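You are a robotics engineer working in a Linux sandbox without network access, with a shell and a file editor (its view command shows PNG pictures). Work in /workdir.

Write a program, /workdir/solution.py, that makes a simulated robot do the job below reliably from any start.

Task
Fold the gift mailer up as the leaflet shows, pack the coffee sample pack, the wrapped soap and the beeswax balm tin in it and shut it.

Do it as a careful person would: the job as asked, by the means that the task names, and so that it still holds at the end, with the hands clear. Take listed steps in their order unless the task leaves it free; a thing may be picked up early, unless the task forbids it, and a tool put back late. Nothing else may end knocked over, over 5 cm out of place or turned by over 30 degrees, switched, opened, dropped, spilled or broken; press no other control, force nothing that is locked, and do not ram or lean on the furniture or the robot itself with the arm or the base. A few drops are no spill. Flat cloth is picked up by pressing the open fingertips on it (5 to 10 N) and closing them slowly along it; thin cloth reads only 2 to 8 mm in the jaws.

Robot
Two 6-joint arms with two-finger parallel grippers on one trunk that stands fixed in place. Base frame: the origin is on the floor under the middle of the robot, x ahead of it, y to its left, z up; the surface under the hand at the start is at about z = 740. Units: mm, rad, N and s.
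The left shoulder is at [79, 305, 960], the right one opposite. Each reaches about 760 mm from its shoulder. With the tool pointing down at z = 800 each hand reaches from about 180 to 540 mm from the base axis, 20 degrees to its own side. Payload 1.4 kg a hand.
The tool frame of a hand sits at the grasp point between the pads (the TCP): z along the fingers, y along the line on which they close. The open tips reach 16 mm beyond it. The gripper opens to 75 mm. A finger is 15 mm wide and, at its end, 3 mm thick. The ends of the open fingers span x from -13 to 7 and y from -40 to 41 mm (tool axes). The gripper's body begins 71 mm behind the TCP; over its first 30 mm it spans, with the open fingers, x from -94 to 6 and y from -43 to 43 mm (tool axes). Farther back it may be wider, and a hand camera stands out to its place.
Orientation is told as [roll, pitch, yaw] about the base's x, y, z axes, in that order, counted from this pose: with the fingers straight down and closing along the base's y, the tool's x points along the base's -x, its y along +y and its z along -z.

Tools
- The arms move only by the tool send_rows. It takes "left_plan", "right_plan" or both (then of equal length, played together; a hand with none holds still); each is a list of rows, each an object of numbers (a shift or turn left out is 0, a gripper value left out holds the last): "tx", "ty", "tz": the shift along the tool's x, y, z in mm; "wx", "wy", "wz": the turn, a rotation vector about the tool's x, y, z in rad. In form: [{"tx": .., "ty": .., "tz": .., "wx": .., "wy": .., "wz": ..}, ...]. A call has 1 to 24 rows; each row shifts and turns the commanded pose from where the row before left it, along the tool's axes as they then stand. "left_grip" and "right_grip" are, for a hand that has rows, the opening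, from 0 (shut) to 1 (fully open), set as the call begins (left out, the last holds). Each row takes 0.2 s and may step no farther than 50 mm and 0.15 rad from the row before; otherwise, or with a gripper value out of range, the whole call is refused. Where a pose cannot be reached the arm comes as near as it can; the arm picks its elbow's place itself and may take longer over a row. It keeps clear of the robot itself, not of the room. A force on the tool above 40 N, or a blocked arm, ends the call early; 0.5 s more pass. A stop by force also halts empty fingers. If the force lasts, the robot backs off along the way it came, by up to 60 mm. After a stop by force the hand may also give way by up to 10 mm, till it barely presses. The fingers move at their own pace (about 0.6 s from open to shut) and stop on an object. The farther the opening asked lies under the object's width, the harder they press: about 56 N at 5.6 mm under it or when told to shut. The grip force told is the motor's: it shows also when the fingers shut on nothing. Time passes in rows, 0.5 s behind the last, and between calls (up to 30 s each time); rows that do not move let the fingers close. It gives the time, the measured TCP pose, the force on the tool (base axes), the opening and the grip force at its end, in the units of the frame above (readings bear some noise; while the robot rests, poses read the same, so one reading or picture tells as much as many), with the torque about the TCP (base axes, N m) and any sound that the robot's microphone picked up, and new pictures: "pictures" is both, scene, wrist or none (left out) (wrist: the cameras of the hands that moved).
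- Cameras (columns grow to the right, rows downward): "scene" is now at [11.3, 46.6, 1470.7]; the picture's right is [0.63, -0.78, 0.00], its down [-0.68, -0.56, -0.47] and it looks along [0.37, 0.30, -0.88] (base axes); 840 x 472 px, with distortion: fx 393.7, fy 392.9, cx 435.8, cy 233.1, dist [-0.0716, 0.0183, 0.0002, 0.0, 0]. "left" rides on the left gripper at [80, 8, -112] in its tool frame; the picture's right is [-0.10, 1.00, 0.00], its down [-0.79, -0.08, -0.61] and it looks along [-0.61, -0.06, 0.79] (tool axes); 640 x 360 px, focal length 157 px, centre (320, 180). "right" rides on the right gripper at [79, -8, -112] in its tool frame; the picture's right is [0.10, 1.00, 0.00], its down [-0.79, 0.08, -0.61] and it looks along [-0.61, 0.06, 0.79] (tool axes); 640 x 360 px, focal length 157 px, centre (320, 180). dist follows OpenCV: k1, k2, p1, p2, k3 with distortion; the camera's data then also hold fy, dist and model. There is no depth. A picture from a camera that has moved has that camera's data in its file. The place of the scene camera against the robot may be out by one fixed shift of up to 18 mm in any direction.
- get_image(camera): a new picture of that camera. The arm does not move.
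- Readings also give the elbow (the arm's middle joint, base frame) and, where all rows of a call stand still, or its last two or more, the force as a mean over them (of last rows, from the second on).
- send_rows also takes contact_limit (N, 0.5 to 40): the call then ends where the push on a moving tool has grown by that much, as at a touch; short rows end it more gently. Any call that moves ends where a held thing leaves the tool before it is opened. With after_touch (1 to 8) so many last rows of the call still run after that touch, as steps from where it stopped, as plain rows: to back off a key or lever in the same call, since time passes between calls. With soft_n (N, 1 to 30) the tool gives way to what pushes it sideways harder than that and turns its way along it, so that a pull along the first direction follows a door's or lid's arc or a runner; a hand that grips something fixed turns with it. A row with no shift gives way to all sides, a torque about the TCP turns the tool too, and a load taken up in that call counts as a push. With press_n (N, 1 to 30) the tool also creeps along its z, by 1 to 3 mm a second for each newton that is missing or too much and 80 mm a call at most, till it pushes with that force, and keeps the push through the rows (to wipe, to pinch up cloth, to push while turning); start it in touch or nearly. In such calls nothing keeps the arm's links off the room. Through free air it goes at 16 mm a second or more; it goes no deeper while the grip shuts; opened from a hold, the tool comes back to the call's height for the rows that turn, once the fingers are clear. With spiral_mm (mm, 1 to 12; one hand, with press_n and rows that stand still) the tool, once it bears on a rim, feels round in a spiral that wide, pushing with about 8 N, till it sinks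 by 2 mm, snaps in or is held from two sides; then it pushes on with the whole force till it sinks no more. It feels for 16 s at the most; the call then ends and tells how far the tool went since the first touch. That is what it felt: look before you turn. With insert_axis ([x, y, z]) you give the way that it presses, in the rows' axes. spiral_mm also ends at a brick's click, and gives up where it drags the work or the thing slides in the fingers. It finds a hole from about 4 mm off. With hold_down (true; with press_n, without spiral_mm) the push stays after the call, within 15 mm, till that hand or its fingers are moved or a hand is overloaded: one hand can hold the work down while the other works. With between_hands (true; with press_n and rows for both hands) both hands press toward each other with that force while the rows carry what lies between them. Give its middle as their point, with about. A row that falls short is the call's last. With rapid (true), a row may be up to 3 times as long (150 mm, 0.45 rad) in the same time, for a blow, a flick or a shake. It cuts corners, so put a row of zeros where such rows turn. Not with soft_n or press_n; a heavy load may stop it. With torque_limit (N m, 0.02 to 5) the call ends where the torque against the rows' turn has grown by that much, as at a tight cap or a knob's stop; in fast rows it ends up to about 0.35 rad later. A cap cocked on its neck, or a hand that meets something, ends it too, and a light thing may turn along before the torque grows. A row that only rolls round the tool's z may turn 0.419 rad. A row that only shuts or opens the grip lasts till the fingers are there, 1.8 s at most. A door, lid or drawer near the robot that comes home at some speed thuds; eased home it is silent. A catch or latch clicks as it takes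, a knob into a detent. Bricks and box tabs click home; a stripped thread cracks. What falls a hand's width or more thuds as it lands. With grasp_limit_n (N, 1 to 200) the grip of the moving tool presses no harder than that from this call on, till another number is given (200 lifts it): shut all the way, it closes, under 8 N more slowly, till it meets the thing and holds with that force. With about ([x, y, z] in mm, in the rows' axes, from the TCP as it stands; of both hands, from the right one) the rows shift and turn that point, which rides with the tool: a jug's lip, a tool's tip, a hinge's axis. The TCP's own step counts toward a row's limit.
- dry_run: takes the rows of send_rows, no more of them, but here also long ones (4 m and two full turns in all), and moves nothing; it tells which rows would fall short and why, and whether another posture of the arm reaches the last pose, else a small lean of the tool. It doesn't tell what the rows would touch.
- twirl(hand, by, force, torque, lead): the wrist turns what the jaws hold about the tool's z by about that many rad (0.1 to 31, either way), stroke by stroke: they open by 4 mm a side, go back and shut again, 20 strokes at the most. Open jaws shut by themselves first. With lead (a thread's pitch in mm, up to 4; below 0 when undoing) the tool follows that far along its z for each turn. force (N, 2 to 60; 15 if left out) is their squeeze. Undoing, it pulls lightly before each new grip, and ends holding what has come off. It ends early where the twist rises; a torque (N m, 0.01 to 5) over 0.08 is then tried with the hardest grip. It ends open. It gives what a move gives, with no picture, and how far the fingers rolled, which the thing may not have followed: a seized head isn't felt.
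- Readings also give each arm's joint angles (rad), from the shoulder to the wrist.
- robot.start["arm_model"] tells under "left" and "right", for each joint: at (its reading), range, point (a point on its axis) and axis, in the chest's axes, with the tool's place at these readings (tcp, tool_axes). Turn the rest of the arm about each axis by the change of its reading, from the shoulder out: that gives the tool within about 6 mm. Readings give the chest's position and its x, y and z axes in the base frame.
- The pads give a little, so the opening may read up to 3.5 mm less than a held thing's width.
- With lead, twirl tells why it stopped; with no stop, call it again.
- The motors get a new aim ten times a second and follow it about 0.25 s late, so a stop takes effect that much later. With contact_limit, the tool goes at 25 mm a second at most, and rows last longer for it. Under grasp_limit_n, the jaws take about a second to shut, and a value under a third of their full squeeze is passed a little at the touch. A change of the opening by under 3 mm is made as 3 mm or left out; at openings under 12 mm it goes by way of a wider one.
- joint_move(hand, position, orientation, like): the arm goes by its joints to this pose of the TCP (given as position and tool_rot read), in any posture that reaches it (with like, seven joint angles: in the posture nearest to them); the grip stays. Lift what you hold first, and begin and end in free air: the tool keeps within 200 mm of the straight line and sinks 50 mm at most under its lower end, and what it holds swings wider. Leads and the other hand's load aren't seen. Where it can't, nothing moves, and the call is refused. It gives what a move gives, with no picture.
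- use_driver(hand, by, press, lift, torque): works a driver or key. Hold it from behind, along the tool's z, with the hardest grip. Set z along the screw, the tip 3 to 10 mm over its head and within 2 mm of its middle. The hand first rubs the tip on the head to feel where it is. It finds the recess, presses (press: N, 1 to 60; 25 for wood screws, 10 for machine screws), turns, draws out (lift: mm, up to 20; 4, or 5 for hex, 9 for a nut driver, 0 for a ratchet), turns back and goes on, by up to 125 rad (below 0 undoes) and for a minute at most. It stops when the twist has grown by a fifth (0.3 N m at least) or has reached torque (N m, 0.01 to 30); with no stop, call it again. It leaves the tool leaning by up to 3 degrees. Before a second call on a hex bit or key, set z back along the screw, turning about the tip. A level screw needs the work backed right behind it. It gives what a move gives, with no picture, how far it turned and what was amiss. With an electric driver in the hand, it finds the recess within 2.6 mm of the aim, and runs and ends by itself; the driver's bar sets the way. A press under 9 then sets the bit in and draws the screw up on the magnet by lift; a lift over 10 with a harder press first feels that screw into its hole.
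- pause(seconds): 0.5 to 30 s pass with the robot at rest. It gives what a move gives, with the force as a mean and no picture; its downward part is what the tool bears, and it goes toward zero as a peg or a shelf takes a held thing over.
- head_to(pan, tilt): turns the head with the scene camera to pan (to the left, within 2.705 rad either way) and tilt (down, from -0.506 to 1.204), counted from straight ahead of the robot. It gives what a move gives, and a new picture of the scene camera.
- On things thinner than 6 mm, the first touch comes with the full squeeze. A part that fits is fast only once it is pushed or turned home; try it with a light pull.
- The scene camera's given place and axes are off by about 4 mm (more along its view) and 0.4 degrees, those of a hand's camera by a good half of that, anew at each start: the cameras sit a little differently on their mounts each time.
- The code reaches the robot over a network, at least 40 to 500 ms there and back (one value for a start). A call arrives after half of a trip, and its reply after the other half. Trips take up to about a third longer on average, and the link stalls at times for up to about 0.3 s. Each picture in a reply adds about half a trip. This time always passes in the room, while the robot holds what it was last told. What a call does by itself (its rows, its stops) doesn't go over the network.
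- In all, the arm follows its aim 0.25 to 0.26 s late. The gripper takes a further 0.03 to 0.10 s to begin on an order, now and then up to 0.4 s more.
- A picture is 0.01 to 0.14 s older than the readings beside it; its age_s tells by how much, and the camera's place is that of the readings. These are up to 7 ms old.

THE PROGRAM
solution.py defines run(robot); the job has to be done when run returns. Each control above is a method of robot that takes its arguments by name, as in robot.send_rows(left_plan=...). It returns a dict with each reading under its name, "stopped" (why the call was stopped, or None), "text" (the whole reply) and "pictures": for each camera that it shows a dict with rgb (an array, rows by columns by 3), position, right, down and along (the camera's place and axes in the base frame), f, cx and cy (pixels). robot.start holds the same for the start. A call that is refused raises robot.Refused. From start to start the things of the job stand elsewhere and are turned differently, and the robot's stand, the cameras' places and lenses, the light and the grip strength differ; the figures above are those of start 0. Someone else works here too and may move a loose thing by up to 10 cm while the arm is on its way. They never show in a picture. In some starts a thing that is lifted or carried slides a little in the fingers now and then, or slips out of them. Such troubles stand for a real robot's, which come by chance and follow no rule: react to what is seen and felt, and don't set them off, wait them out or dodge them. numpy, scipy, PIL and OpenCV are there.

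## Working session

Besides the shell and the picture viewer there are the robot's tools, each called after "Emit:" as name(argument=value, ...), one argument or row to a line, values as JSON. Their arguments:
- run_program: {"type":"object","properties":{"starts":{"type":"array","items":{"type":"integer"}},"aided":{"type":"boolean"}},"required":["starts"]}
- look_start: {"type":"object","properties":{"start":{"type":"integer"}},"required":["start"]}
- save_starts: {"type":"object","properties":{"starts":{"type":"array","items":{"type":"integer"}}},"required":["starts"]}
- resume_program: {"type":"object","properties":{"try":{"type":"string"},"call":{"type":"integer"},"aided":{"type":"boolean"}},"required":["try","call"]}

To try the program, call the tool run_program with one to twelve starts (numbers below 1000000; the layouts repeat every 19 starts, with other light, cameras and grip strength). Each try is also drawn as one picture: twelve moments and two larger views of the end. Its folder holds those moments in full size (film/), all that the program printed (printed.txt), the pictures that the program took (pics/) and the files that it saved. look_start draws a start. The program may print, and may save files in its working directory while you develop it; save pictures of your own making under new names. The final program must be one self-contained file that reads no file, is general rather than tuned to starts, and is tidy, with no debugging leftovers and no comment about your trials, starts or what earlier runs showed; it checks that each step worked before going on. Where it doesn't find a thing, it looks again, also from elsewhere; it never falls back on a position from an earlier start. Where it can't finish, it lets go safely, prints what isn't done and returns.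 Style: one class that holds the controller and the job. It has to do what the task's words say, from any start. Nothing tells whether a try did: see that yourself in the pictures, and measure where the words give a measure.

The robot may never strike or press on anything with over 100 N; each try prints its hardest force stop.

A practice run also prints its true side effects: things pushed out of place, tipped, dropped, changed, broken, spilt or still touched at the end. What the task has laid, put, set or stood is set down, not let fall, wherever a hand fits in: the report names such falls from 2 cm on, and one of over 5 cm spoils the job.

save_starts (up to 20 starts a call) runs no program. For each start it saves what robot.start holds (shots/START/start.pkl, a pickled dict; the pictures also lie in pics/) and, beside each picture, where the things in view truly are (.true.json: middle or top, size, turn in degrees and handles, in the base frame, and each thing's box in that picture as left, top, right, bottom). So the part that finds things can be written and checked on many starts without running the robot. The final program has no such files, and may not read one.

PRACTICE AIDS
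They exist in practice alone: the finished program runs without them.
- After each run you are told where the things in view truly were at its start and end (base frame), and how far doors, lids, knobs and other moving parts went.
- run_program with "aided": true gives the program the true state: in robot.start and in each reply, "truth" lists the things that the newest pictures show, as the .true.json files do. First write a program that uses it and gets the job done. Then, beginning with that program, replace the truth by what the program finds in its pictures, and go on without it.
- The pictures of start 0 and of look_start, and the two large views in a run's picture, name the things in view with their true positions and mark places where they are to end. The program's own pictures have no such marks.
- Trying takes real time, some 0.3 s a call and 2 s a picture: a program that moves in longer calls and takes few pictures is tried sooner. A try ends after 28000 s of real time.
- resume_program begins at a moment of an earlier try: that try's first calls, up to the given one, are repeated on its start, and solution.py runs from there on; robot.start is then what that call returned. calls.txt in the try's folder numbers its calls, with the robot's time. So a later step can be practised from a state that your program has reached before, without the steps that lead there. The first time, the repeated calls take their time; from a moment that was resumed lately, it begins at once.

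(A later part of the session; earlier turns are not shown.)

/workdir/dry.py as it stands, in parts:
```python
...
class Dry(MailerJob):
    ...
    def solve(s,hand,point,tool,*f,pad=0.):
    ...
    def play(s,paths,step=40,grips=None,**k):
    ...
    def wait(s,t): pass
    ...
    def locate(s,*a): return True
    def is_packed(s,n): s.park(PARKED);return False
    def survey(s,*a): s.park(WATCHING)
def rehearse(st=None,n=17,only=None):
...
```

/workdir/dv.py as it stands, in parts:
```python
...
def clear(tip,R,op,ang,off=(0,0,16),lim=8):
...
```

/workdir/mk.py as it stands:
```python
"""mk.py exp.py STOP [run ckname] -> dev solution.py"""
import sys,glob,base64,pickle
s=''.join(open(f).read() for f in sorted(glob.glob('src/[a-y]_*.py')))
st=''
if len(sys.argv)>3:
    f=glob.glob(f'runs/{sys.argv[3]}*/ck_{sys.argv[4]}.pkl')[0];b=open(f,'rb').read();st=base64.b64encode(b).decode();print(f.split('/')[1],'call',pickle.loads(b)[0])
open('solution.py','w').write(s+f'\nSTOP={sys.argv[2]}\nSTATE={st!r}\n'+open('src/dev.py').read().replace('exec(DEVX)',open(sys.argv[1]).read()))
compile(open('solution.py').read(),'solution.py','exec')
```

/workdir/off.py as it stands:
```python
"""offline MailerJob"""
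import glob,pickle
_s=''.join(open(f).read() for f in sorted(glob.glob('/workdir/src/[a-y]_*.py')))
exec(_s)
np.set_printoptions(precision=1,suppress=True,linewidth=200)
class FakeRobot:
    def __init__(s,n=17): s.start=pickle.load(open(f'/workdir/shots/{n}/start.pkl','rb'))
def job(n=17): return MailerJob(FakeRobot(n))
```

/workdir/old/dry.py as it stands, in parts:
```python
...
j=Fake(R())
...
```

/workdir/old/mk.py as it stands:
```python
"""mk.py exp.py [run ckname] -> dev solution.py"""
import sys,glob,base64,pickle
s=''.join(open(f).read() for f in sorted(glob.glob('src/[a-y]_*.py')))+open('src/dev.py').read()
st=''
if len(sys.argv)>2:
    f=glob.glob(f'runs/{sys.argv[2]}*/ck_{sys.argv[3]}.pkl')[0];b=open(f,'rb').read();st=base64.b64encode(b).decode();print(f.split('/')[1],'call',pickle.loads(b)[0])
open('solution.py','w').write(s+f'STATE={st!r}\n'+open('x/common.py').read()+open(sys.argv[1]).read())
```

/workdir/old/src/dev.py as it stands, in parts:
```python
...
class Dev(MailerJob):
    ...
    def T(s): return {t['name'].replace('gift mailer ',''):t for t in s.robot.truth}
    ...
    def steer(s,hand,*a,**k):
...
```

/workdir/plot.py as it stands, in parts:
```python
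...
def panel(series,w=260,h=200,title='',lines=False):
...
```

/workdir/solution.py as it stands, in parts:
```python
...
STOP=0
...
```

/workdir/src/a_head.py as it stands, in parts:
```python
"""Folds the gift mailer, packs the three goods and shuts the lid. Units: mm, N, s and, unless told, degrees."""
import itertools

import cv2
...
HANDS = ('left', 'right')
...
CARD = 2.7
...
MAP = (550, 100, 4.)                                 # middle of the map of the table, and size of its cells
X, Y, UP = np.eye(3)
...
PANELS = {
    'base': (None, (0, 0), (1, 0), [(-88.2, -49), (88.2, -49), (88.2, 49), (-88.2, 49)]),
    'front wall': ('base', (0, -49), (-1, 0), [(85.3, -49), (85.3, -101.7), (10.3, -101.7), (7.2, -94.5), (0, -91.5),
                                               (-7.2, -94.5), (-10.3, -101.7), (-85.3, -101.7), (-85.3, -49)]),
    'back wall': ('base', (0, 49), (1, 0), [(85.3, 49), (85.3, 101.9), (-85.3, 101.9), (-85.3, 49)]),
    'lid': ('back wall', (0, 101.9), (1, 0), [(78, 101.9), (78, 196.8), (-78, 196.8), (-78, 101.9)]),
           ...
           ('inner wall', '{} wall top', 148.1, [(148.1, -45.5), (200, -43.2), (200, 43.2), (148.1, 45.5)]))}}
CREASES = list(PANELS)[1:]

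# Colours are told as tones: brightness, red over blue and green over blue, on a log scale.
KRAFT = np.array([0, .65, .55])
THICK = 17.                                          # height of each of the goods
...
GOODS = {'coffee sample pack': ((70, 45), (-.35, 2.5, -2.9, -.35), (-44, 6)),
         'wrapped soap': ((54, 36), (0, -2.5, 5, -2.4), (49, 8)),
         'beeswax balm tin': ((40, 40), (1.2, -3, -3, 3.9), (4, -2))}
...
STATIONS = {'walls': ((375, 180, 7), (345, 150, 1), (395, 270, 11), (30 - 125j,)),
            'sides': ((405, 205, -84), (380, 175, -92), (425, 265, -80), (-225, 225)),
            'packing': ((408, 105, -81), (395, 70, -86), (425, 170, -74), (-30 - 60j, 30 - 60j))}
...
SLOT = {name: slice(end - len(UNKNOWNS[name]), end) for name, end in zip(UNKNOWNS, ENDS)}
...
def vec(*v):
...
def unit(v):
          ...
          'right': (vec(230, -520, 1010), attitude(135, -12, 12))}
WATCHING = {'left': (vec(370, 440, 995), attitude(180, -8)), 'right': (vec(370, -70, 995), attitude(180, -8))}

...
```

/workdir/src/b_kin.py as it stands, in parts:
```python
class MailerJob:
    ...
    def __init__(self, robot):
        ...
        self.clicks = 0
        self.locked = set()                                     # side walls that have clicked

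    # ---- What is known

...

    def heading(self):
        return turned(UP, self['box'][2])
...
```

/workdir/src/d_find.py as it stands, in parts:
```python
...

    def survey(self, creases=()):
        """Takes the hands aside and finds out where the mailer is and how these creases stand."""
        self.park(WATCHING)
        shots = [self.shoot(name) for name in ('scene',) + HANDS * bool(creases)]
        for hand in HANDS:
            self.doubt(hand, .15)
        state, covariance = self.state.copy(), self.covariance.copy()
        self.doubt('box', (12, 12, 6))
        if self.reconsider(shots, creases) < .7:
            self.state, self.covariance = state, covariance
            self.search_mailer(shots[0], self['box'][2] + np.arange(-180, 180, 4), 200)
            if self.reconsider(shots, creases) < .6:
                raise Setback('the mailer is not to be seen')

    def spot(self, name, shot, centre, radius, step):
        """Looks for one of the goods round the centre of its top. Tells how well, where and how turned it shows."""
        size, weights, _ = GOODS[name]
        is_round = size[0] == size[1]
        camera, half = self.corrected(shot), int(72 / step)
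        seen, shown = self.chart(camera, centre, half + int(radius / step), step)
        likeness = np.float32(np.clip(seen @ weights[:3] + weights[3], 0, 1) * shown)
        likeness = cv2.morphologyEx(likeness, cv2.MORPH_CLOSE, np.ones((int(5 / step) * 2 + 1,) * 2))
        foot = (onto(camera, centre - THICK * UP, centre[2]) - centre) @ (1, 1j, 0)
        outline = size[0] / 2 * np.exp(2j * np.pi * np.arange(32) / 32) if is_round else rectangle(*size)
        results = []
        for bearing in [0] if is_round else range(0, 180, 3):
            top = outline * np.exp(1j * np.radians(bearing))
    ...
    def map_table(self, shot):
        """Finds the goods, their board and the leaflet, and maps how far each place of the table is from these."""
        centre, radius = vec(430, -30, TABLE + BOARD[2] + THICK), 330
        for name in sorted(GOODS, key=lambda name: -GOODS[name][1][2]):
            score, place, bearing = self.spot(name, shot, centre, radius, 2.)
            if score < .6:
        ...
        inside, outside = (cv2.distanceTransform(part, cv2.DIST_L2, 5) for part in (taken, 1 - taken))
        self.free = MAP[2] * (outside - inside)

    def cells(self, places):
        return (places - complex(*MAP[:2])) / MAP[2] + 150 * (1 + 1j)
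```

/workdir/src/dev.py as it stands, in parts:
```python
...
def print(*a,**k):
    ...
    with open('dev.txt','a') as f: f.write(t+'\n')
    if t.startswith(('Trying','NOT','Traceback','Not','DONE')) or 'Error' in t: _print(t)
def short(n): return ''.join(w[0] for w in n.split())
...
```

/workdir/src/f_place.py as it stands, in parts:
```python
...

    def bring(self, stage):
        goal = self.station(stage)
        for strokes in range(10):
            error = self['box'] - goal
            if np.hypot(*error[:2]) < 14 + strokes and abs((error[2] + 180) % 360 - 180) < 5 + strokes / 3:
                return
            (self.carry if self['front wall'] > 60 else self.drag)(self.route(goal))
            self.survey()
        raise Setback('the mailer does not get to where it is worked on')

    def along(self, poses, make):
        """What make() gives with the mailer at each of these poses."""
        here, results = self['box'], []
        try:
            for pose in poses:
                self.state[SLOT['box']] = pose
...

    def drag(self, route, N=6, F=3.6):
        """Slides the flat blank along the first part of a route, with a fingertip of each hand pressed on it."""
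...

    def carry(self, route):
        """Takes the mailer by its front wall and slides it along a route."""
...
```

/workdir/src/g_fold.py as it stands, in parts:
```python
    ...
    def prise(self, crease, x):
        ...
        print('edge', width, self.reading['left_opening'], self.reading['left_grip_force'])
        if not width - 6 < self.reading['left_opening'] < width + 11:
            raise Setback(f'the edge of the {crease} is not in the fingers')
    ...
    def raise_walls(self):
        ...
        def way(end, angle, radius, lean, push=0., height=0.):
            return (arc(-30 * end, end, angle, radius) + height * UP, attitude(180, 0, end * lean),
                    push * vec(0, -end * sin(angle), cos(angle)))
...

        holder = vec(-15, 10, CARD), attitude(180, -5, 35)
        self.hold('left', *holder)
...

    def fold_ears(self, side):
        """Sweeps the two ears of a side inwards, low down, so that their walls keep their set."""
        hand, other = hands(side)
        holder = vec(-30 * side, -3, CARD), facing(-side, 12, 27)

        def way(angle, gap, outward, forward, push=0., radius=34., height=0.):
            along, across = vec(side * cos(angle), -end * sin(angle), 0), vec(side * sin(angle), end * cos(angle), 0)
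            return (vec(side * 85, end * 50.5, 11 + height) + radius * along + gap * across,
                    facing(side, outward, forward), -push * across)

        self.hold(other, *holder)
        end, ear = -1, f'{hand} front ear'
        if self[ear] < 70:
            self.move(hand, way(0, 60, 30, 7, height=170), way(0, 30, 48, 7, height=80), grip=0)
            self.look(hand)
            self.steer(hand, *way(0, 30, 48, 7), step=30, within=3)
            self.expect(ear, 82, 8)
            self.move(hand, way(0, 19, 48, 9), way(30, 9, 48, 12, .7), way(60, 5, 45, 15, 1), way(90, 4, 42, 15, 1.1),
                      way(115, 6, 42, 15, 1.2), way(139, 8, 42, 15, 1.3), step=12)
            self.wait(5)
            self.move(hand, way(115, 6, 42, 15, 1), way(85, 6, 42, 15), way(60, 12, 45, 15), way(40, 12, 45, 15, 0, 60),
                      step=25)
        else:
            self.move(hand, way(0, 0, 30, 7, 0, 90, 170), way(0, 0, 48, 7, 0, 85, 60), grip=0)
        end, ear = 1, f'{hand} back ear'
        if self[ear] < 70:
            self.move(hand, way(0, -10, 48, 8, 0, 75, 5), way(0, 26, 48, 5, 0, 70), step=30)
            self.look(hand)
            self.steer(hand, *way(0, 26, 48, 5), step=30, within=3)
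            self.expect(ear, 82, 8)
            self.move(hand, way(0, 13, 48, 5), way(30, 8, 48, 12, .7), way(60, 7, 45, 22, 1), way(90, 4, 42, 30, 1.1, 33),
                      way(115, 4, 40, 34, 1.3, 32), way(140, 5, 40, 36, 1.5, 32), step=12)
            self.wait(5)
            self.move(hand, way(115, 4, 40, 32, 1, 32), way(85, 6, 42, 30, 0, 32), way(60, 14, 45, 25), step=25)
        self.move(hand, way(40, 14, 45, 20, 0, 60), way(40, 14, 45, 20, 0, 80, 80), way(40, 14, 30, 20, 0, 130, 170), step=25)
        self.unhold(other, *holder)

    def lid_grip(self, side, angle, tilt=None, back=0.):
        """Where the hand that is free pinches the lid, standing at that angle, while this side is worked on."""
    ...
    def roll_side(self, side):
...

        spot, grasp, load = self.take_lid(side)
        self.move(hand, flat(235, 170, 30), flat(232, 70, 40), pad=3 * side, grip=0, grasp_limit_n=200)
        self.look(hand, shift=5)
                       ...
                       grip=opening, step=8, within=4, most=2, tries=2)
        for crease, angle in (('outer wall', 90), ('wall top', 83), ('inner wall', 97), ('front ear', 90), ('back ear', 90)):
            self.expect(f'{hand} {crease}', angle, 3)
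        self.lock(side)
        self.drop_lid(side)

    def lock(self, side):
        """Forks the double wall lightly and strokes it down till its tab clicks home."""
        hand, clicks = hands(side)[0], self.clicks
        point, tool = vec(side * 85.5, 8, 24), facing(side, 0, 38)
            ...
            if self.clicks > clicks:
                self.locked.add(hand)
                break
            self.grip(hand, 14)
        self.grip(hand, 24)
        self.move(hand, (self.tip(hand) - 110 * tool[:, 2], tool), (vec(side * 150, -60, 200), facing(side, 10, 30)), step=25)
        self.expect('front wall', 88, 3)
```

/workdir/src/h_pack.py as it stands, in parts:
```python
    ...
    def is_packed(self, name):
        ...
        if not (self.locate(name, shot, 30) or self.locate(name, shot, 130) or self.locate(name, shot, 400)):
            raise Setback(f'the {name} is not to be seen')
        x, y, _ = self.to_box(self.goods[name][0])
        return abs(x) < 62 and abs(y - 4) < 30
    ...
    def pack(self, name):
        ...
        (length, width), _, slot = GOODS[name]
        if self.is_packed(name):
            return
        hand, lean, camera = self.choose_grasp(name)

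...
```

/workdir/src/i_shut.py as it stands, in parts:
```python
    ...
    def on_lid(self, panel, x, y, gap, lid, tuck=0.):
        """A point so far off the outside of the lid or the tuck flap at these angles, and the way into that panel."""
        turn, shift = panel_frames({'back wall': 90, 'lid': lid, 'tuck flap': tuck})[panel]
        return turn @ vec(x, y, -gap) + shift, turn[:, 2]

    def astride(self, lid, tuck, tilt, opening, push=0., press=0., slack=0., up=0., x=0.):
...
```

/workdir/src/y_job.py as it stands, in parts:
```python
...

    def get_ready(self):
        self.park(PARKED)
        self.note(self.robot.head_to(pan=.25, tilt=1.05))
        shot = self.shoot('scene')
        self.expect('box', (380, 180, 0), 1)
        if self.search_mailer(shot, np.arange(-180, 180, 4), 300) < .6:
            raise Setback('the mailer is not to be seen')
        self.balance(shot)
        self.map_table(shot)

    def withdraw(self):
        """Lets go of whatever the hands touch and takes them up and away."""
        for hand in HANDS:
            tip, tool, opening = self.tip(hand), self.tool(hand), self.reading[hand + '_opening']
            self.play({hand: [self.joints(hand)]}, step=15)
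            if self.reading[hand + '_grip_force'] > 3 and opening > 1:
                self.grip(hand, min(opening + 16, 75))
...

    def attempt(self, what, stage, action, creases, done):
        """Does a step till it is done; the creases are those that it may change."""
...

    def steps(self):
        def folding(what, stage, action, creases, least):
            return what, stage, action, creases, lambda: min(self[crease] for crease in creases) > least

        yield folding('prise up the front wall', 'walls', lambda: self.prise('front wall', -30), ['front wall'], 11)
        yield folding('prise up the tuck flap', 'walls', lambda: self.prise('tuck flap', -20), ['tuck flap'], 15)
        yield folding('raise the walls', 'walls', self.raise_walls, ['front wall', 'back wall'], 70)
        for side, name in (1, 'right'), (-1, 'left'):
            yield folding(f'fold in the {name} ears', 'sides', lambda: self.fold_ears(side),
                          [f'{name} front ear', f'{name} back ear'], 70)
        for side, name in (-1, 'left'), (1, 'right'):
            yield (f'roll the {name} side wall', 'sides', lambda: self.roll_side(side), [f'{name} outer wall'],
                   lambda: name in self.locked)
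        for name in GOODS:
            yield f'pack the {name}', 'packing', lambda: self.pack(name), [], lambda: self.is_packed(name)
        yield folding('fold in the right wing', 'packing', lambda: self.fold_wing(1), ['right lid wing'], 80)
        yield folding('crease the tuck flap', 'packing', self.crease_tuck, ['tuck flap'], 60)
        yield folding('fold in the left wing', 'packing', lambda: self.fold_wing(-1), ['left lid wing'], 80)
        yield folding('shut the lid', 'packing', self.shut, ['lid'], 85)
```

```bash
cd /workdir
python - <<'E'
s=open('src/f_place.py').read()
a=s.index("    def drag(self, route");b=s.index("    def carry(")
s=s[:a]+'''    def drag(self, route):
        """Slides the flat blank along the first part of a route, with a fingertip of each hand pressed on it.
        The tips slip a little on the card, so they go somewhat farther than the blank has to."""
        route = route[0] + 1.25 * (route - route[0])
        run = np.cumsum(np.linalg.norm(np.diff(route, axis=0) * (.25, .25, 1), axis=1))
        for most in (75, 50, 25):
            poses = route[:2 + np.searchsorted(run, run[-1] / np.ceil(run[-1] / most) - .01)]
            spots = self.drag_points(poses[np.linspace(0, len(poses) - 1, 4).astype(int)])
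            if spots:
                break
        else:
            raise Setback('the hands do not both reach the blank')

        def way(hand, height=0., force=(0, 0, 0)):
            point, aside = spots[hand]
            return point + height * UP, self.reaching(hand, point, aside), force

        self.play({hand: [self.solve(hand, *way(hand, height)) for height in (170, 90)] for hand in HANDS},
                  grips={hand: 0 for hand in HANDS})
        self.look(*HANDS)
        poses = poses + np.linspace(self['box'] - poses[0], (0, 0, 0), len(poses))
        poses = poses[np.linspace(0, len(poses) - 1, 10).round().astype(int)]
        self.play({hand: [self.solve(hand, *way(hand, 8))] for hand in HANDS}, step=25)
        self.play({hand: [self.solve(hand, *way(hand, 0, -push * UP)) for push in (3, 9)] for hand in HANDS}, step=8)
        paths = {}
        for hand in HANDS:
            headings = iter(unit(np.gradient(self.along(poses, lambda: self.to_world(spots[hand][0])), axis=0)))
            paths[hand] = self.along(poses, lambda: self.solve(
                hand, *way(hand, 0, 4.6 * next(headings) @ self.heading() - 9 * UP)))
        self.state[SLOT['box']] = poses[0] + .8 * (poses[-1] - poses[0])
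        self.play(paths, step=15)
        self.play({hand: [self.solve(hand, self.tip(hand) + height * UP, self.tool(hand)) for height in (3, 70)]
                   for hand in HANDS}, step=20)

'''+s[b:]
a=s.index("    def bring(");b=s.index("    def along(")
s=s[:a]+'''    def bring(self, stage):
        """Moves the mailer to its station for a stage, unless it is well enough placed."""
        _, least, most, worksites = STATIONS[stage]
        goal = self.station(stage)
        for strokes in range(12):
            self.state[SLOT['box']][2] -= 360 * np.round((self['box'][2] - goal[2]) / 360)
            outside = np.abs(self['box'] - np.clip(self['box'], least, most)) * (1, 1, 3)
            room, best_room = self.clearance(np.array([self['box'], goal]), np.r_[self.footprint(), worksites])
            if outside.max() < 3 + strokes and room > min(best_room, 14) - 6 - strokes:
                return
            (self.carry if self['front wall'] > 60 else self.drag)(self.route(goal))
            self.survey()
        raise Setback('the mailer does not get to where it is worked on')

'''+s[b:]
open('src/f_place.py','w').write(s)
s=open('src/g_fold.py').read()
s=s.replace("if not width - 6 <","if not width - 12 <")
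open('src/g_fold.py','w').write(s)
E
cat >> y/base.py <<'E'
def _play(s,paths,*a,**k):
    MailerJob.play(s,paths,*a,**k)
    if s.peek:
        d=s.robot.get_image(camera='scene');T=s.robot.fresh;b=s.true_box()
        print('  peek',s.robot.n,*[f'{h[0]} {s.tip(h).round()}' for h in paths],b.round() if b is not None else '',f"tilt {T['gift mailer']['tilt']}" if 'gift mailer' in T and T['gift mailer']['tilt'] else '',*[f"{short(n)}={T[n]['now']:.0f}" for n in CREASES if n in T and abs(T[n]['now'])>1.5])
Dev.play=_play;Dev.peek=False
E
cat y/base.py > y/run.py; cat >> y/run.py <<'E'
def main(j):
    try:
        if j.done<0: j.get_ready();j.done=0
        for i,st in enumerate(j.steps()):
            if i<j.done or i>=STOP: continue
            j.stage=st[0];j.attempt(*st);j.done=i+1;j.check(str(i+1))
        print('DONE',j.robot.n,j.reading['t'])
    except Setback as e: print('NOT DONE',e)
E
cat y/base.py - > y/e.py <<'E'
def main(j):
    mv=j.move
    def move(hand,*ways,**k):
        if len(ways)>3:
            for i in range(0,len(ways),2): mv(hand,*ways[i:i+2],**k)
        else: mv(hand,*ways,**k)
    j.move=move;j.peek=True;j.raise_walls();j.peek=False;j.survey(['front wall','back wall'])
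E
python mk.py y/e.py 0 085_start8 2
```

```text
085_start8 call 120
```

Emit:
resume_program(
  try="085_start8",
  call=120,
  aided=true,
)

```text
start 8: the program ran to its end; ended at 294 s after 71 calls; force stops 0; side effects: none; picture: runs/087_start8/film.png
truly, at the start (base frame, mm): gift mailer middle [394.0, 220.0, 741.0], turned -130.0 degrees; coffee sample pack middle [405.0, -133.0, 756.0], turned 83.0 degrees; gift mailer inside top [397.0, 217.0, 743.0], turned -130.0 degrees; wrapped soap middle [491.0, -144.0, 756.0], turned 83.0 degrees; beeswax balm tin middle [563.0, -153.0, 756.0], turned 83.0 degrees; gift mailer right front ear middle [269.0, 186.0, 741.0], turned to -0.0 degrees (shut 90.0, open 0.0); gift mailer right outer wall middle [320.0, 132.0, 741.0], turned to -0.0 degrees (shut 90.0, open 0.0); gift mailer right wall top middle [301.0, 109.0, 741.0], turned to -0.0 degrees (shut 90.0, open 0.0); gift mailer right inner wall middle [282.0, 87.0, 741.0], turned to 0.0 degrees (shut 90.0, open 0.0); gift mailer front wall middle [337.0, 268.0, 741.0], turned to 0.0 degrees (shut 90.0, open 0.0); gift mailer right back ear middle [383.0, 91.0, 741.0], turned to 0.0 degrees (shut 90.0, open 0.0); gift mailer back wall middle [452.0, 171.0, 741.0], turned to -0.0 degrees (shut 90.0, open 0.0); gift mailer right lid wing middle [447.0, 50.0, 741.0], turned to 0.0 degrees (shut 90.0, open 0.0); gift mailer left front ear middle [406.0, 349.0, 741.0], turned to -0.0 degrees (shut 90.0, open 0.0); gift mailer left outer wall middle [468.0, 308.0, 741.0], turned to -0.0 degrees (shut 90.0, open 0.0); gift mailer lid middle [509.0, 124.0, 741.0], turned to -0.0 degrees (shut 90.0, open 0.0)
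truly, at the end (base frame, mm): gift mailer middle [359.0, 191.0, 742.0], turned 6.0 degrees; coffee sample pack middle [405.0, -133.0, 756.0], turned 83.0 degrees; gift mailer inside top [359.0, 195.0, 743.0], turned 6.0 degrees; wrapped soap middle [491.0, -144.0, 756.0], turned 83.0 degrees; beeswax balm tin middle [563.0, -153.0, 756.0], turned 83.0 degrees; gift mailer tuck flap middle [352.0, 267.0, 908.0], turned to 24.6 degrees (shut 90.0, open 0.0); gift mailer lid middle [353.0, 261.0, 840.0], turned to -0.7 degrees (shut 90.0, open 0.0); gift mailer right lid wing middle [448.0, 271.0, 840.0], turned to 0.1 degrees (shut 90.0, open 0.0); gift mailer left lid wing middle [257.0, 252.0, 840.0], turned to 0.2 degrees (shut 90.0, open 0.0); goods board middle [479.0, -143.0, 744.0], turned 83.0 degrees; gift mailer back wall middle [354.0, 245.0, 768.0], turned to 77.9 degrees (shut 90.0, open 0.0); gift mailer right back ear middle [460.0, 256.0, 766.0], turned to -1.1 degrees (shut 90.0, open 0.0); gift mailer front wall middle [364.0, 140.0, 768.0], turned to 84.8 degrees (shut 90.0, open 0.0); gift mailer left front ear middle [259.0, 130.0, 766.0], turned to -0.9 degrees (shut 90.0, open 0.0); gift mailer left back ear middle [249.0, 235.0, 766.0], turned to -1.1 degrees (shut 90.0, open 0.0); gift mailer right front ear middle [470.0, 150.0, 766.0], turned to -0.9 degrees (shut 90.0, open 0.0)
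truly, parts that move: gift mailer right front ear turns from 90 (shut) to 0 (open) degrees: -0 at the start, -11.8 to -0 on the way, -0.9 at the end; gift mailer right outer wall turns from 90 (shut) to 0 (open) degrees: -0 at the start, -0 to 0.1 on the way, -0 at the end; gift mailer right wall top turns from 90 (shut) to 0 (open) degrees: -0 at the start, -0 to 0.1 on the way, 0 at the end; gift mailer right inner wall turns from 90 (shut) to 0 (open) degrees: 0 at the start, 0 to 0 on the way, 0 at the end; gift mailer front wall turns from 90 (shut) to 0 (open) degrees: 0 at the start, 0 to 142.1 on the way, 84.8 at the end; gift mailer right back ear turns from 90 (shut) to 0 (open) degrees: 0 at the start, -1.9 to 0.1 on the way, -1.1 at the end; gift mailer back wall turns from 90 (shut) to 0 (open) degrees: -0 at the start, -0 to 137 on the way, 77.9 at the end; gift mailer right lid wing turns from 90 (shut) to 0 (open) degrees: 0 at the start, 0 to 0.1 on the way, 0.1 at the end
```

```bash
cd /workdir && cut -c1-150 runs/087_start8/dev.txt; sed -n '134,143p' runs/085_start8/calls.txt | cut -c1-200
```

```text
  peek 122 l [-16.  12.  93.] [364. 178.   3.]  fw=25
 look 123 l 1.00 box [364. 178.   3.] err [-4.  -1.9 -0.3] 
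  peek 125 l [-14.  13.  21.] [364. 178.   3.]  fw=25
  peek 127 l [-15.  15.   3.] [364. 178.   3.]  fw=25
  peek 129 r [  30. -123.   80.] [364. 178.   3.]  fw=25
 look 130 r 0.98 box [364. 178.   3.] err [-4.2 -1.6 -0.5] 
  peek 132 r [  31. -123.    9.] [364. 178.   3.]  fw=25
  peek 134 r [  30. -124.    6.] [364. 178.   3.]  fw=25
  peek 136 r [ 30. -92.  17.] [364. 178.   3.]  fw=27
  peek 138 r [ 31. -79.  34.] [364. 178.   3.]  fw=50
  peek 140 r [ 30. -46.  42.] [364. 178.   3.]  fw=92
  peek 142 r [ 30. -19.  33.] [364. 178.   3.]  fw=130
  peek 144 r [ 30. -18.  25.] [364. 178.   3.]  fw=137 lfe=-5 rfe=-5
  peek 146 l [-15.  12.   6.] [364. 178.   3.]  fw=137 lfe=-6 rfe=-6
  peek 148 l [-17. -56. 168.] [364. 178.   3.]  fw=139 lfe=-6 rfe=-6
  peek 150 l [-31. 270.  75.] [364. 178.   3.]  fw=140 tf=26 lfe=-7 rfe=-7
 look 151 l 0.99 box [364. 178.   3.] err [-3.3 -3.2 -0.6] 
  peek 153 l [-31. 270.   7.] [364. 178.   3.]  fw=140 tf=26 lfe=-7 rfe=-7
  peek 155 l [-29. 269.   6.] [364. 178.   3.]  fw=140 tf=26 lfe=-7 rfe=-7
  peek 157 l [-29. 270.   6.] [364. 178.   3.]  fw=140 tf=26 lfe=-7 rfe=-7
  peek 159 l [-31. 236.  29.] [364. 178.   3.]  fw=140 bw=3 l=2 tf=26 lfe=-7 rfe=-7
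  peek 161 l [-28. 169. 128.] [364. 178.   3.]  fw=140 bw=31 l=15 tf=36 lfe=-8 rfe=-8
  peek 163 l [-30. 109. 157.] [364. 178.   3.]  fw=140 bw=57 l=13 tf=33 lfe=-8 rfe=-8
  peek 166 l [-29. 221.   9.] [364. 178.   3.]  fw=140 bw=27 tf=27 lfe=-8 rfe=-8
  peek 168 l [-32.  94.   4.] [364. 177.   3.]  fw=141 bw=39 l=3 tf=26 rfe=-9
  peek 170 l [-33.  79.  32.] [364. 177.   3.]  fw=141 bw=49 l=4 tf=26 rfe=-9
  peek 172 l [-35.  62.  38.] [364. 175.   4.]  fw=142 bw=71 tf=26 rfe=-11
  peek 174 l [-33.  31.  34.] [363. 175.   5.]  fw=142 bw=119 lfe=-12 rfe=-12
  peek 176 l [-33.  22.  27.] [363. 175.   5.]  fw=142 bw=136 l=-2 tf=25 lbe=-2 rfe=-12 rbe=-2
  peek 179 l [-30.  45.  42.] [363. 175.   5.]  fw=142 bw=99 lfe=-12 rfe=-12
  peek 181 l [-29.  86.  50.] [363. 175.   5.]  fw=142 bw=79 tf=25 rfe=-12
  peek 183 l [-31. 135.  83.] [363. 175.   5.]  fw=142 bw=79 tf=25 lfe=-12 rfe=-12
  peek 185 r [ 25. -34.  37.] [359. 191.   6.]  fw=88 bw=78 tf=25
  peek 187 r [ 30. -96. 100.] [359. 191.   5.]  fw=85 bw=78 tf=25
 survey 191 0.98 box [359. 191.   6.] err [-3.2  0.2 -1.1] fw=85 bw=78 tf=25 
134 241.0 s send_rows
135 241.9 s send_rows
136 245.3 s send_rows
137 248.1 s pause
138 250.8 s send_rows
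139 253.0 s send_rows
140 256.3 s send_rows
141 265.1 s pause
142 267.5 s send_rows
143 270.2 s send_rows
```

```bash
cd /workdir && cat y/base.py - > y/e.py <<'E'
def main(j):
    for h in HANDS: j.aim[h]=j.joints(h)
    for c in('scene','left','right'):
        j.shoot(c);T=j.robot.fresh;b=j.true_box()
        if b is not None: j.state[SLOT['box']]=b+(-3.7,-3,-.6)
        print(b,[f'{h[0]} {j.tip(h).round()} {j.tool(h)[:,2].round(2).tolist()}' for h in HANDS],*[f"{short(n)}={T[n]['now']:.0f}" for n in CREASES if n in T and abs(T[n]['now'])>1.5])
E
python mk.py y/e.py 0 085_start8 2
```

```text
085_start8 call 120
```

Emit:
resume_program(
  try="085_start8",
  call=140,
  aided=true,
)

```text
start 8: the program ran to its end; ended at 258 s after 3 calls; force stops 0; side effects: parcel box front is still touched; parcel box back is still touched; parcel box lid is still touched; picture: runs/088_start8/film.png
truly, at the start (base frame, mm): gift mailer middle [394.0, 220.0, 741.0], turned -130.0 degrees; coffee sample pack middle [405.0, -133.0, 756.0], turned 83.0 degrees; gift mailer inside top [397.0, 217.0, 743.0], turned -130.0 degrees; wrapped soap middle [491.0, -144.0, 756.0], turned 83.0 degrees; beeswax balm tin middle [563.0, -153.0, 756.0], turned 83.0 degrees; gift mailer right front ear middle [269.0, 186.0, 741.0], turned to -0.0 degrees (shut 90.0, open 0.0); gift mailer right outer wall middle [320.0, 132.0, 741.0], turned to -0.0 degrees (shut 90.0, open 0.0); gift mailer right wall top middle [301.0, 109.0, 741.0], turned to -0.0 degrees (shut 90.0, open 0.0); gift mailer right inner wall middle [282.0, 87.0, 741.0], turned to 0.0 degrees (shut 90.0, open 0.0); gift mailer front wall middle [337.0, 268.0, 741.0], turned to 0.0 degrees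 (shut 90.0, open 0.0); gift mailer right back ear middle [383.0, 91.0, 741.0], turned to 0.0 degrees (shut 90.0, open 0.0); gift mailer back wall middle [452.0, 171.0, 741.0], turned to -0.0 degrees (shut 90.0, open 0.0); gift mailer right lid wing middle [447.0, 50.0, 741.0], turned to 0.0 degrees (shut 90.0, open 0.0); gift mailer left front ear middle [406.0, 349.0, 741.0], turned to -0.0 degrees (shut 90.0, open 0.0); gift mailer left outer wall middle [468.0, 308.0, 741.0], turned to -0.0 degrees (shut 90.0, open 0.0); gift mailer lid middle [509.0, 124.0, 741.0], turned to -0.0 degrees (shut 90.0, open 0.0)
truly, at the end (base frame, mm): gift mailer middle [363.0, 165.0, 741.0], turned 14.0 degrees; coffee sample pack middle [405.0, -133.0, 756.0], turned 83.0 degrees; gift mailer inside top [362.0, 169.0, 743.0], turned 14.0 degrees; wrapped soap middle [491.0, -144.0, 756.0], turned 83.0 degrees; gift mailer back wall middle [352.0, 211.0, 768.0], turned to 94.5 degrees (shut 90.0, open 0.0); gift mailer front wall middle [370.0, 138.0, 757.0], turned to 142.6 degrees (shut 90.0, open 0.0); gift mailer right front ear middle [474.0, 161.0, 760.0], turned to -13.0 degrees (shut 90.0, open 0.0); gift mailer lid middle [353.0, 205.0, 842.0], turned to 0.5 degrees (shut 90.0, open 0.0); gift mailer left back ear middle [249.0, 185.0, 766.0], turned to 0.0 degrees (shut 90.0, open 0.0); gift mailer right outer wall middle [475.0, 194.0, 742.0], turned to 0.2 degrees (shut 90.0, open 0.0); gift mailer left lid wing middle [260.0, 181.0, 842.0], turned to 0.2 degrees (shut 90.0, open 0.0); gift mailer left outer wall middle [252.0, 137.0, 742.0], turned to 0.0 degrees (shut 90.0, open 0.0); gift mailer right back ear middle [454.0, 237.0, 766.0], turned to 0.0 degrees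 (shut 90.0, open 0.0); gift mailer left front ear middle [269.0, 108.0, 760.0], turned to -13.0 degrees (shut 90.0, open 0.0); gift mailer right lid wing middle [446.0, 229.0, 842.0], turned to 0.1 degrees (shut 90.0, open 0.0); gift mailer right wall top middle [504.0, 202.0, 742.0], turned to 0.0 degrees (shut 90.0, open 0.0)
truly, parts that move: gift mailer right front ear turns from 90 (shut) to 0 (open) degrees: -0 at the start, -13 to -0 on the way, -13 at the end; gift mailer right outer wall turns from 90 (shut) to 0 (open) degrees: -0 at the start, -0 to 0.2 on the way, 0.2 at the end; gift mailer right wall top turns from 90 (shut) to 0 (open) degrees: -0 at the start, -0 to 0.1 on the way, 0 at the end; gift mailer right inner wall turns from 90 (shut) to 0 (open) degrees: 0 at the start, 0 to 0 on the way, 0 at the end; gift mailer front wall turns from 90 (shut) to 0 (open) degrees: 0 at the start, 0 to 142.6 on the way, 142.6 at the end; gift mailer right back ear turns from 90 (shut) to 0 (open) degrees: 0 at the start, 0 to 0 on the way, 0 at the end; gift mailer back wall turns from 90 (shut) to 0 (open) degrees: -0 at the start, -0 to 94.6 on the way, 94.5 at the end; gift mailer right lid wing turns from 90 (shut) to 0 (open) degrees: 0 at the start, 0 to 0.1 on the way, 0.1 at the end
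```

```bash
cd /workdir
python - <<'E'
s=open('src/g_fold.py').read()
s=s.replace("return (arc(-30 * end, end, angle, radius)","return (arc(25, end, angle, radius)")
s=s.replace("holder = vec(-15, 10, CARD), attitude(180, -5, 35)","holder = vec(10, 10, CARD), attitude(180, -5, 35)")
a=s.index("    def fold_ears(");b=s.index("    def lid_grip(")
s=s[:a]+'''    def fold_ears(self, side):
        """Sweeps the two ears of a side inwards, low down, so that their walls keep their set."""
        hand, other = hands(side)
        holder = vec(-30 * side, -3, CARD), facing(-side, 12, 27)

        def way(angle, gap, outward, forward, push=0., radius=33., height=0.):
            point, inward = self.on_panel(ear, side * (85 + radius), end * 63, gap, {wall: self[wall], ear: angle})
            return vec(*point[:2], max(point[2], 10) + height), facing(side, outward, forward), push * inward

        def sweep(leans):
            self.doubt(wall, 3)
            self.look(hand)
            self.steer(hand, *way(0, 26, *leans[0]), step=30, within=3)
            self.expect(ear, 88, 8)
            self.move(hand, *[way(angle, gap, *lean, push) for lean, (angle, gap, push) in zip(
                leans, ((0, 13, 0), (30, 7, .7), (60, 5, 1), (90, 4, 1.1), (115, 4, 1.2), (135, 5, 1.2)))], step=12)
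            print('ear', self.steer(hand, *way(149, 5, *leans[-1], 1.2), step=8, within=2.5, most=1), self.tip(hand))
            self.wait(5)
            self.move(hand, way(120, 5, *leans[4], .8), way(90, 6, *leans[3]), way(60, 14, *leans[2]), step=25)

        self.hold(other, *holder)
        end, wall, ear = -1, 'front wall', f'{hand} front ear'
        if self[ear] < SET:
            self.move(hand, way(0, 60, 30, 7, height=170), way(0, 30, 48, 7, height=80), grip=0)
            sweep(((48, 8), (48, 12), (45, 15), (42, 15), (42, 14), (44, 12)))
            self.move(hand, way(40, 12, 45, 15, 0, 60), step=25)
        else:
            self.move(hand, way(0, 0, 30, 7, 0, 90, 170), way(0, 0, 48, 7, 0, 85, 60), grip=0)
        end, wall, ear = 1, 'back wall', f'{hand} back ear'
        if self[ear] < SET:
            self.move(hand, way(0, -10, 48, 8, 0, 75, 5), way(0, 26, 48, 5, 0, 70), step=30)
            sweep(((48, 5), (48, 12), (45, 22), (42, 30), (40, 34), (40, 36)))
        self.move(hand, way(40, 14, 45, 20, 0, 60), way(40, 14, 45, 20, 0, 80, 80), way(40, 14, 30, 20, 0, 130, 165), step=25)
        self.unhold(other, *holder)

'''+s[b:]
s=s.replace('''        for crease, angle in (('outer wall', 90), ('wall top', 83), ('inner wall', 97), ('front ear', 90), ('back ear', 90)):
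            self.expect(f'{hand} {crease}', angle, 3)
        self.lock(side)
''','''        self.lock(side, clicks)
''')
s=s.replace("        spot, grasp, load = self.take_lid(side)\n","        clicks = self.clicks\n        spot, grasp, load = self.take_lid(side)\n")
s=s.replace("def lock(self, side):","def lock(self, side, clicks):").replace("hand, clicks = hands(side)[0], self.clicks","hand = hands(side)[0]")
s=s.replace('''                self.locked.add(hand)
                break
''','''                self.locked.add(hand)
                for crease, angle in LOCKED.items():
                    self.expect(f'{hand} {crease}', angle, 2)
                break
            if self.reading[hand + '_grip_force'] < 1.5 and abs(self.tip(hand)[0]) > 91:
                break
''')
open('src/g_fold.py','w').write(s)

s=open('src/b_kin.py').read()
s=s.replace('''    def heading(self):''','''    def on_panel(self, panel, x, y, gap, angles):
        """A point so far off the outside of a panel when the creases are at these angles, and the way into it."""
        turn, shift = panel_frames(angles)[panel]
        return turn @ vec(x, y, -gap) + shift, turn[:, 2]

    def heading(self):''')
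s=s.replace("        self.locked = set()                                     # side walls that have clicked\n","        self.locked = set()                                     # side walls that have clicked\n        self.packed = set()\n")
open('src/b_kin.py','w').write(s)
s=open('src/i_shut.py').read()
s=s.replace('''        turn, shift = panel_frames({'back wall': 90, 'lid': lid, 'tuck flap': tuck})[panel]
        return turn @ vec(x, y, -gap) + shift, turn[:, 2]
''','''        return self.on_panel(panel, x, y, gap, {'back wall': 90, 'lid': lid, 'tuck flap': tuck})
''').replace('''        """A point so far off the outside of the lid or the tuck flap at these angles, and the way into that panel."""\n''','')
open('src/i_shut.py','w').write(s)
s=open('src/a_head.py').read()
s=s.replace("CREASES = list(PANELS)[1:]\n","""CREASES = list(PANELS)[1:]
SET = 78                                             # an ear or a wing that rests farther in than this is folded
LOCKED = {'outer wall': 90, 'wall top': 83, 'inner wall': 97, 'front ear': 90, 'back ear': 90}
""")
open('src/a_head.py','w').write(s)

s=open('src/d_find.py').read()
a=s.index("    def survey(");b=s.index("    def spot(")
s=s[:a]+'''    def survey(self, creases=()):
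        """Takes the hands aside and finds out where the mailer is and how these creases stand."""
        for crease in ('front wall', 'back wall', 'lid', 'tuck flap'):
            self.doubt(crease, 5 if self[crease] > 10 and len(self.locked) < 2 else 1)
        for hand in HANDS:
            self.doubt(hand, .15)
        state, covariance = self.state, self.covariance
        for poses, pan in (WATCHING, None), (PARKED, PANS[1]), (PARKED, PANS[2]), (WATCHING, PANS[0]):
            self.park(poses)
            if pan is not None:
                self.turn_head(pan)
            shots = [self.shoot(name) for name in ('scene',) + HANDS * bool(creases)]
            for span in (0, 40, 180):
                self.state, self.covariance = state.copy(), covariance.copy()
                self.doubt('box', (12, 12, 6))
                if span:
                    self.search_mailer(shots[0], self['box'][2] + np.arange(-span, span, 4), 200)
                if self.reconsider(shots, creases) > .72:
                    return
        self.state, self.covariance = state, covariance
        raise Setback('the mailer is not to be seen')

    def turn_head(self, pan):
        self.note(self.robot.head_to(pan=pan, tilt=1.05))

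'''+s[b:]
open('src/d_find.py','w').write(s)
s=open('src/a_head.py').read()
s=s.replace("WATCHING = {","PANS = (.25, .6, -.1)                                # of the head, in rad\nWATCHING = {")
open('src/a_head.py','w').write(s)

s=open('src/y_job.py').read()
a=s.index("    def get_ready(");b=s.index("    def withdraw(")
s=s[:a]+'''    def get_ready(self):
        """Finds the blank, the goods and what is in the way, from another angle if need be."""
        self.park(PARKED)
        start = self.state.copy(), self.covariance.copy()
        for pan in PANS:
            self.turn_head(pan)
            shot = self.shoot('scene')
            self.state, self.covariance = start[0].copy(), start[1].copy()
            self.expect('box', (380, 180, 0), 1)
            if self.search_mailer(shot, np.arange(-180, 180, 4), 300) > .7:
                self.balance(shot)
                if self.map_table(shot):
                    return
        raise Setback('the mailer and the goods are not all to be seen')

'''+s[b:]
a=s.index("    def attempt(")
s=s[:a]+'''    def steps(self):
        """The steps in their order: what each is called, whether it is done, its stage, what does it, and the
        creases that it changes."""
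        def step(what, done, stage, action, *values, creases=()):
            return what, done, stage, functools.partial(action, *values), creases

        walls = ['front wall', 'back wall']
        raised = min(self[wall] for wall in walls) > 68 or self['right front ear'] > 30
        yield step('prise up the front wall', self['front wall'] > 11, 'walls', self.prise, 'front wall', -30,
                   creases=['front wall'])
        yield step('prise up the tuck flap', self['tuck flap'] > 13 or self['back wall'] > 20, 'walls', self.prise,
                   'tuck flap', -20, creases=['tuck flap'])
        yield step('raise the walls', raised, 'walls', self.raise_walls, creases=walls)
        for side, name in (1, 'right'), (-1, 'left'):
            ears = [f'{name} front ear', f'{name} back ear']
            done = min(self[ear] for ear in ears) > SET or self[f'{name} outer wall'] > 30
            yield step(f'fold in the {name} ears', done, 'sides', self.fold_ears, side, creases=ears)
        for side, name in (-1, 'left'), (1, 'right'):
            yield step(f'roll the {name} side wall', name in self.locked, 'sides', self.roll_side, side,
                       creases=[f'{name} {crease}' for crease in LOCKED])
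        for name in GOODS:
            yield step(f'pack the {name}', name in self.packed, 'packing', self.pack, name)
        shut = self['lid'] > 85
        yield step('fold in the right wing', shut or self['right lid wing'] > 82, 'packing', self.fold_wing, 1,
                   creases=['right lid wing'])
        yield step('crease the tuck flap', shut or self['tuck flap'] > 60, 'packing', self.crease_tuck,
                   creases=['tuck flap'])
        yield step('fold in the left wing', shut or self['left lid wing'] > 82, 'packing', self.fold_wing, -1,
                   creases=['left lid wing'])
        yield step('shut the lid', shut, 'packing', self.shut, creases=['lid', 'tuck flap'])

    def advance(self):
        """Works at the first step that is not done, and looks at what came of it. Tells whether there was one."""
        what, _, stage, action, creases = next((step for step in self.steps() if not step[1]), [None] * 5)
        if what:
            self.tries[what] += 1
            if self.tries[what] > 5:
                raise Setback(f'five tries to {what} have failed')
            try:
                self.bring(stage)
                action()
            except (Setback, self.robot.Refused) as setback:
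                print(f'Could not {what} this time: {setback}.')
                self.withdraw()
            self.survey(creases)
        return bool(what)
'''
open('src/y_job.py','w').write(s)
s=open('src/a_head.py').read()
s=s.replace("import itertools\n","import collections\nimport functools\nimport itertools\n")
open('src/a_head.py','w').write(s)
s=open('src/b_kin.py').read()
s=s.replace("        self.packed = set()\n","        self.packed = set()\n        self.tries = collections.Counter()\n")
open('src/b_kin.py','w').write(s)
s=open('src/d_find.py').read()
s=s.replace('''        """Finds the goods, their board and the leaflet, and maps how far each place of the table is from these."""
''','''        """Finds the goods, their board and the leaflet, and maps how far each place of the table is from these.
        Tells whether all the goods showed."""
        self.goods.clear()
''').replace("""                raise Setback(f'the {name} is not to be seen')
            if not self.goods:""","""                return False
            if not self.goods:""").replace("        self.free = MAP[2] * (outside - inside)\n","        self.free = MAP[2] * (outside - inside)\n        return True\n")
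open('src/d_find.py','w').write(s)
s=open('src/h_pack.py').read()
s=s.replace('''        if self.is_packed(name):
            return
''','''        if self.is_packed(name):
            return self.packed.add(name)
''')
s=s.rstrip('\n')+'''
        self.survey()
        if self.is_packed(name):
            self.packed.add(name)
'''
open('src/h_pack.py','w').write(s)
s=open('src/dev.py').read()
s=s.replace("('Trying',","('Could',")
open('src/dev.py','w').write(s)
E
cat > y/main.py <<'E'
def main(j):
    j.__dict__.setdefault('packed',set());j.__dict__.setdefault('tries',collections.Counter());j.__dict__.setdefault('count',0)
    try:
        if j.done<0: j.get_ready();j.done=0
        while True:
            i,st=next(((i,st) for i,st in enumerate(j.steps()) if not st[1]),(99,None))
            if i>=STOP: break
            j.stage=st[0];j.peek=i+1 in PEEK;print('--',st[0]);j.advance()
            j.done=next((i for i,st in enumerate(j.steps()) if not st[1]),14)
            j.check(str(j.done) if j.done>i else f'{j.done}r{j.tries[st[0]]}')
        print('DONE',j.robot.n,j.reading['t'],{k:v for k,v in j.tries.items() if v>1})
    except Setback as e: print('NOT DONE',e)
PEEK=()
E
cat y/base.py y/main.py > y/run.py; cat dry.py | head -70
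```

```text
"""offline rehearsal: records ways per step, and clearance of hands to the tall panels"""
from off import *
class Dry(MailerJob):
    def __init__(s,n=17):
        MailerJob.__init__(s,FakeRobot(n));s.ways=[];s.last={};s.stage='';s.reading=dict(s.reading);s.q={h:s.inverse(h,*WATCHING[h])[0] for h in HANDS};s.paths=[];s.open={h:75 for h in HANDS}
    def solve(s,hand,point,tool,*f,pad=0.):
        s.ways.append((s.stage,hand,np.array(point),tool,f,pad));s.last[hand]=(np.array(point)-tool[:,1]*pad,tool)
        return s.command(hand,point,tool,pad=pad)[0]
    def tip(s,h,pad=0.): p,R=s.last[h];return p+R[:,1]*pad
    def posture(s,h): return s.q[h]
    def play(s,paths,step=40,grips=None,**k):
        s.open.update(grips or {})
        for i in range(max(map(len,paths.values()))):
            new={**s.q,**{h:p[min(i,len(p)-1)] for h,p in paths.items()}};s.paths.append((s.stage,s.q,new,s.state.copy(),dict(s.open),list(paths)));s.q=new
        for h in grips or {}: s.reading[h+'_opening']=max(grips[h],2.2)
    def grip(s,h,o,l=200): s.reading[h+'_opening']=max(o,s.width);s.open[h]=max(o,s.width);s.clicks+=1
    def wait(s,t): pass
    def look(s,*a,**k): pass
    def shoot(s,n): pass
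    def locate(s,*a): return True
    def is_packed(s,n): s.park(PARKED);return False
    def survey(s,*a): s.park(WATCHING)
def rehearse(st=None,n=17,only=None):
    import io,contextlib
    from t20 import layout
    j=Dry(n);T=layout(n);j.goods={g:(vec(*T[g]['centre'][:2],765),T[g]['yaw']+90*('cof' in g)) for g in GOODS};last=None
    for what,stage,action,cr,done in j.steps():
        pose=(st or {}).get(stage,STATIONS[stage][0]);j.width=2.2
        with contextlib.redirect_stdout(io.StringIO()):
            if last and last!=stage: j.stage='carry to '+stage;j.carry(np.linspace(j['box'],pose,10));j.survey()
            j.state[SLOT['box']]=pose;last=stage;j.stage=what;j.width=53 if 'prise' in what else GOODS[what[9:]][0][1] if 'pack' in what else 2.2
            action();j.survey()
        if 'tuck' in what and 'prise' in what: j.expect('tuck flap',25,1)
    return j
def near(j,state,hand,q,op):
    """least distance of the hand's bulk (not the last 25 mm of the fingers) to lid, wings, tuck"""
    keep=j.state;j.state=state;F=j.frames();tcp,R=j.forward(hand,q)[:2]
    pts=np.concatenate([(np.array([(x,y,1.35) for x in range(-125,126,8) for y in range(102,245,8) if j.panel_at(vec(x,y))==list(PANELS).index(p)])@F[p][0].T+F[p][1]) for p in('lid','tuck flap','left lid wing','right lid wing')])
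    W=j.to_world(pts);j.state=keep
    big=SPHERES[:,4]>20;d=(np.linalg.norm(j.spheres(hand,q)[big][:,None]-W,axis=2)-SPHERES[big,4][:,None]).min()
    L=(W-tcp)@R;box=lambda lo,hi:np.linalg.norm(np.maximum(np.maximum(np.array(lo)-L,L-hi),0),axis=1).min()
    w=op/2
    return min(d,box((-94,-43,-150),(7,43,-71)),box((7,-28,-140),(105,28,-85)),box((-94,-w-25,-71),(7,w+25,-48))),np.linalg.norm(L-(0,0,8),axis=1).min()
if __name__=='__main__':
    j=rehearse();rep={}
    for st,a,b,state,op,hs in j.paths:
        r=rep.setdefault(st,dict(gap=999,bulk=(999,),plat=999))
        for f in np.linspace(0,1,6)[1:]:
            q={h:a[h]+f*(b[h]-a[h]) for h in HANDS};r['gap']=min(r['gap'],j.arm_gap(q['left'],q['right']))
            for h in hs:
                d=near(j,state,h,q[h],op[h])[0];r['plat']=min(r['plat'],j.platform_gap(h,q[h]))
                if d<r['bulk'][0]: k=j.state;j.state=state;t,R=j.forward(h,q[h])[:2];r['bulk']=(round(d),h,j.to_box(t+R[:,2]*16).round(),f);j.state=k
    for st,r in rep.items(): print(st,round(r['gap']),round(r['plat']),*r['bulk'])
    stage={w:s for w,s,*_ in j.steps()}
    for st in stage:
        j.state[SLOT['box']]=STATIONS[stage[st]][0]
        rs=[(round(j.command(h,p,R,*f,pad=pad)[1]),h,p.round()) for s,h,p,R,f,pad in j.ways if s==st]
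        print(st,*[x for x in sorted(rs,key=lambda r:r[0])[:3] if x[0]<10])
```

```bash
cd /workdir && python - <<'E'
s=open('src/h_pack.py').read()
s=s.replace("        self.survey()\n        if self.is_packed","        if self.is_packed")
open('src/h_pack.py','w').write(s)
s=open('dry.py').read()
s=s.replace("for what,stage,action,cr,done in j.steps():","for what,done,stage,action,cr in list(j.steps()):").replace("stage={w:s for w,s,*_ in j.steps()}","stage={w:s for w,_,s,*_ in j.steps()}").replace("    def locate(s,*a): return True","    def locate(s,*a): return True\n    def spot(s,*a): return [1]")
open('dry.py','w').write(s)
E
python dry.py 2>&1 | cut -c1-160
```

```text
prise up the front wall 40 87 72 left [-30. -67.  23.] 0.2
prise up the tuck flap 222 74 19 left [-20. 212.  23.] 0.2
raise the walls 4 102 0 left [ 26. 137.   7.] 0.2
carry to sides 373 44 -14 left [-19.  57.  30.] 1.0
fold in the right ears 22 80 1 right [60. 30. 20.] 1.0
fold in the left ears 17 35 0 left [-60.  30.  20.] 1.0
roll the left side wall 80 21 0 right [60. 48. 93.] 0.2
roll the right side wall 83 37 5 right [85.  8. 18.] 0.6000000000000001
carry to packing 373 123 11 left [-35. -50.  27.] 1.0
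pack the coffee sample pack 234 21 9 right [-44.   6.  10.] 1.0
pack the wrapped soap 300 28 7 right [49.  8. 10.] 1.0
pack the beeswax balm tin 270 17 19 right [ 4. -2.  7.] 1.0
fold in the right wing 111 173 9 left [-60.  45. 111.] 1.0
crease the tuck flap 75 191 9 left [-60.  45. 111.] 1.0
fold in the left wing 68 68 25 left [-52.  30.  98.] 1.0
shut the lid 31 83 0 right [ -0. -33.  74.] 0.2
prise up the front wall
prise up the tuck flap
raise the walls (5, 'left', array([ 25., 219.,  10.])) (9, 'left', array([ 25., 267.,  75.]))
fold in the right ears
fold in the left ears
roll the left side wall (5, 'left', array([-86., -60., 101.]))
roll the right side wall (2, 'left', array([-150.,   60.,  172.])) (5, 'left', array([-142.,   43.,  168.])) (6, 'left', array([-142.,   49.,  168.]))
pack the coffee sample pack (5, 'right', array([-44., -74., 135.]))
pack the wrapped soap (9, 'right', array([ 49., -72., 135.]))
pack the beeswax balm tin (4, 'right', array([  4., -82., 132.]))
fold in the right wing
crease the tuck flap (8, 'right', array([ 25.,  69., 186.]))
fold in the left wing (9, 'left', array([-178.,   68.,  138.]))
shut the lid
```

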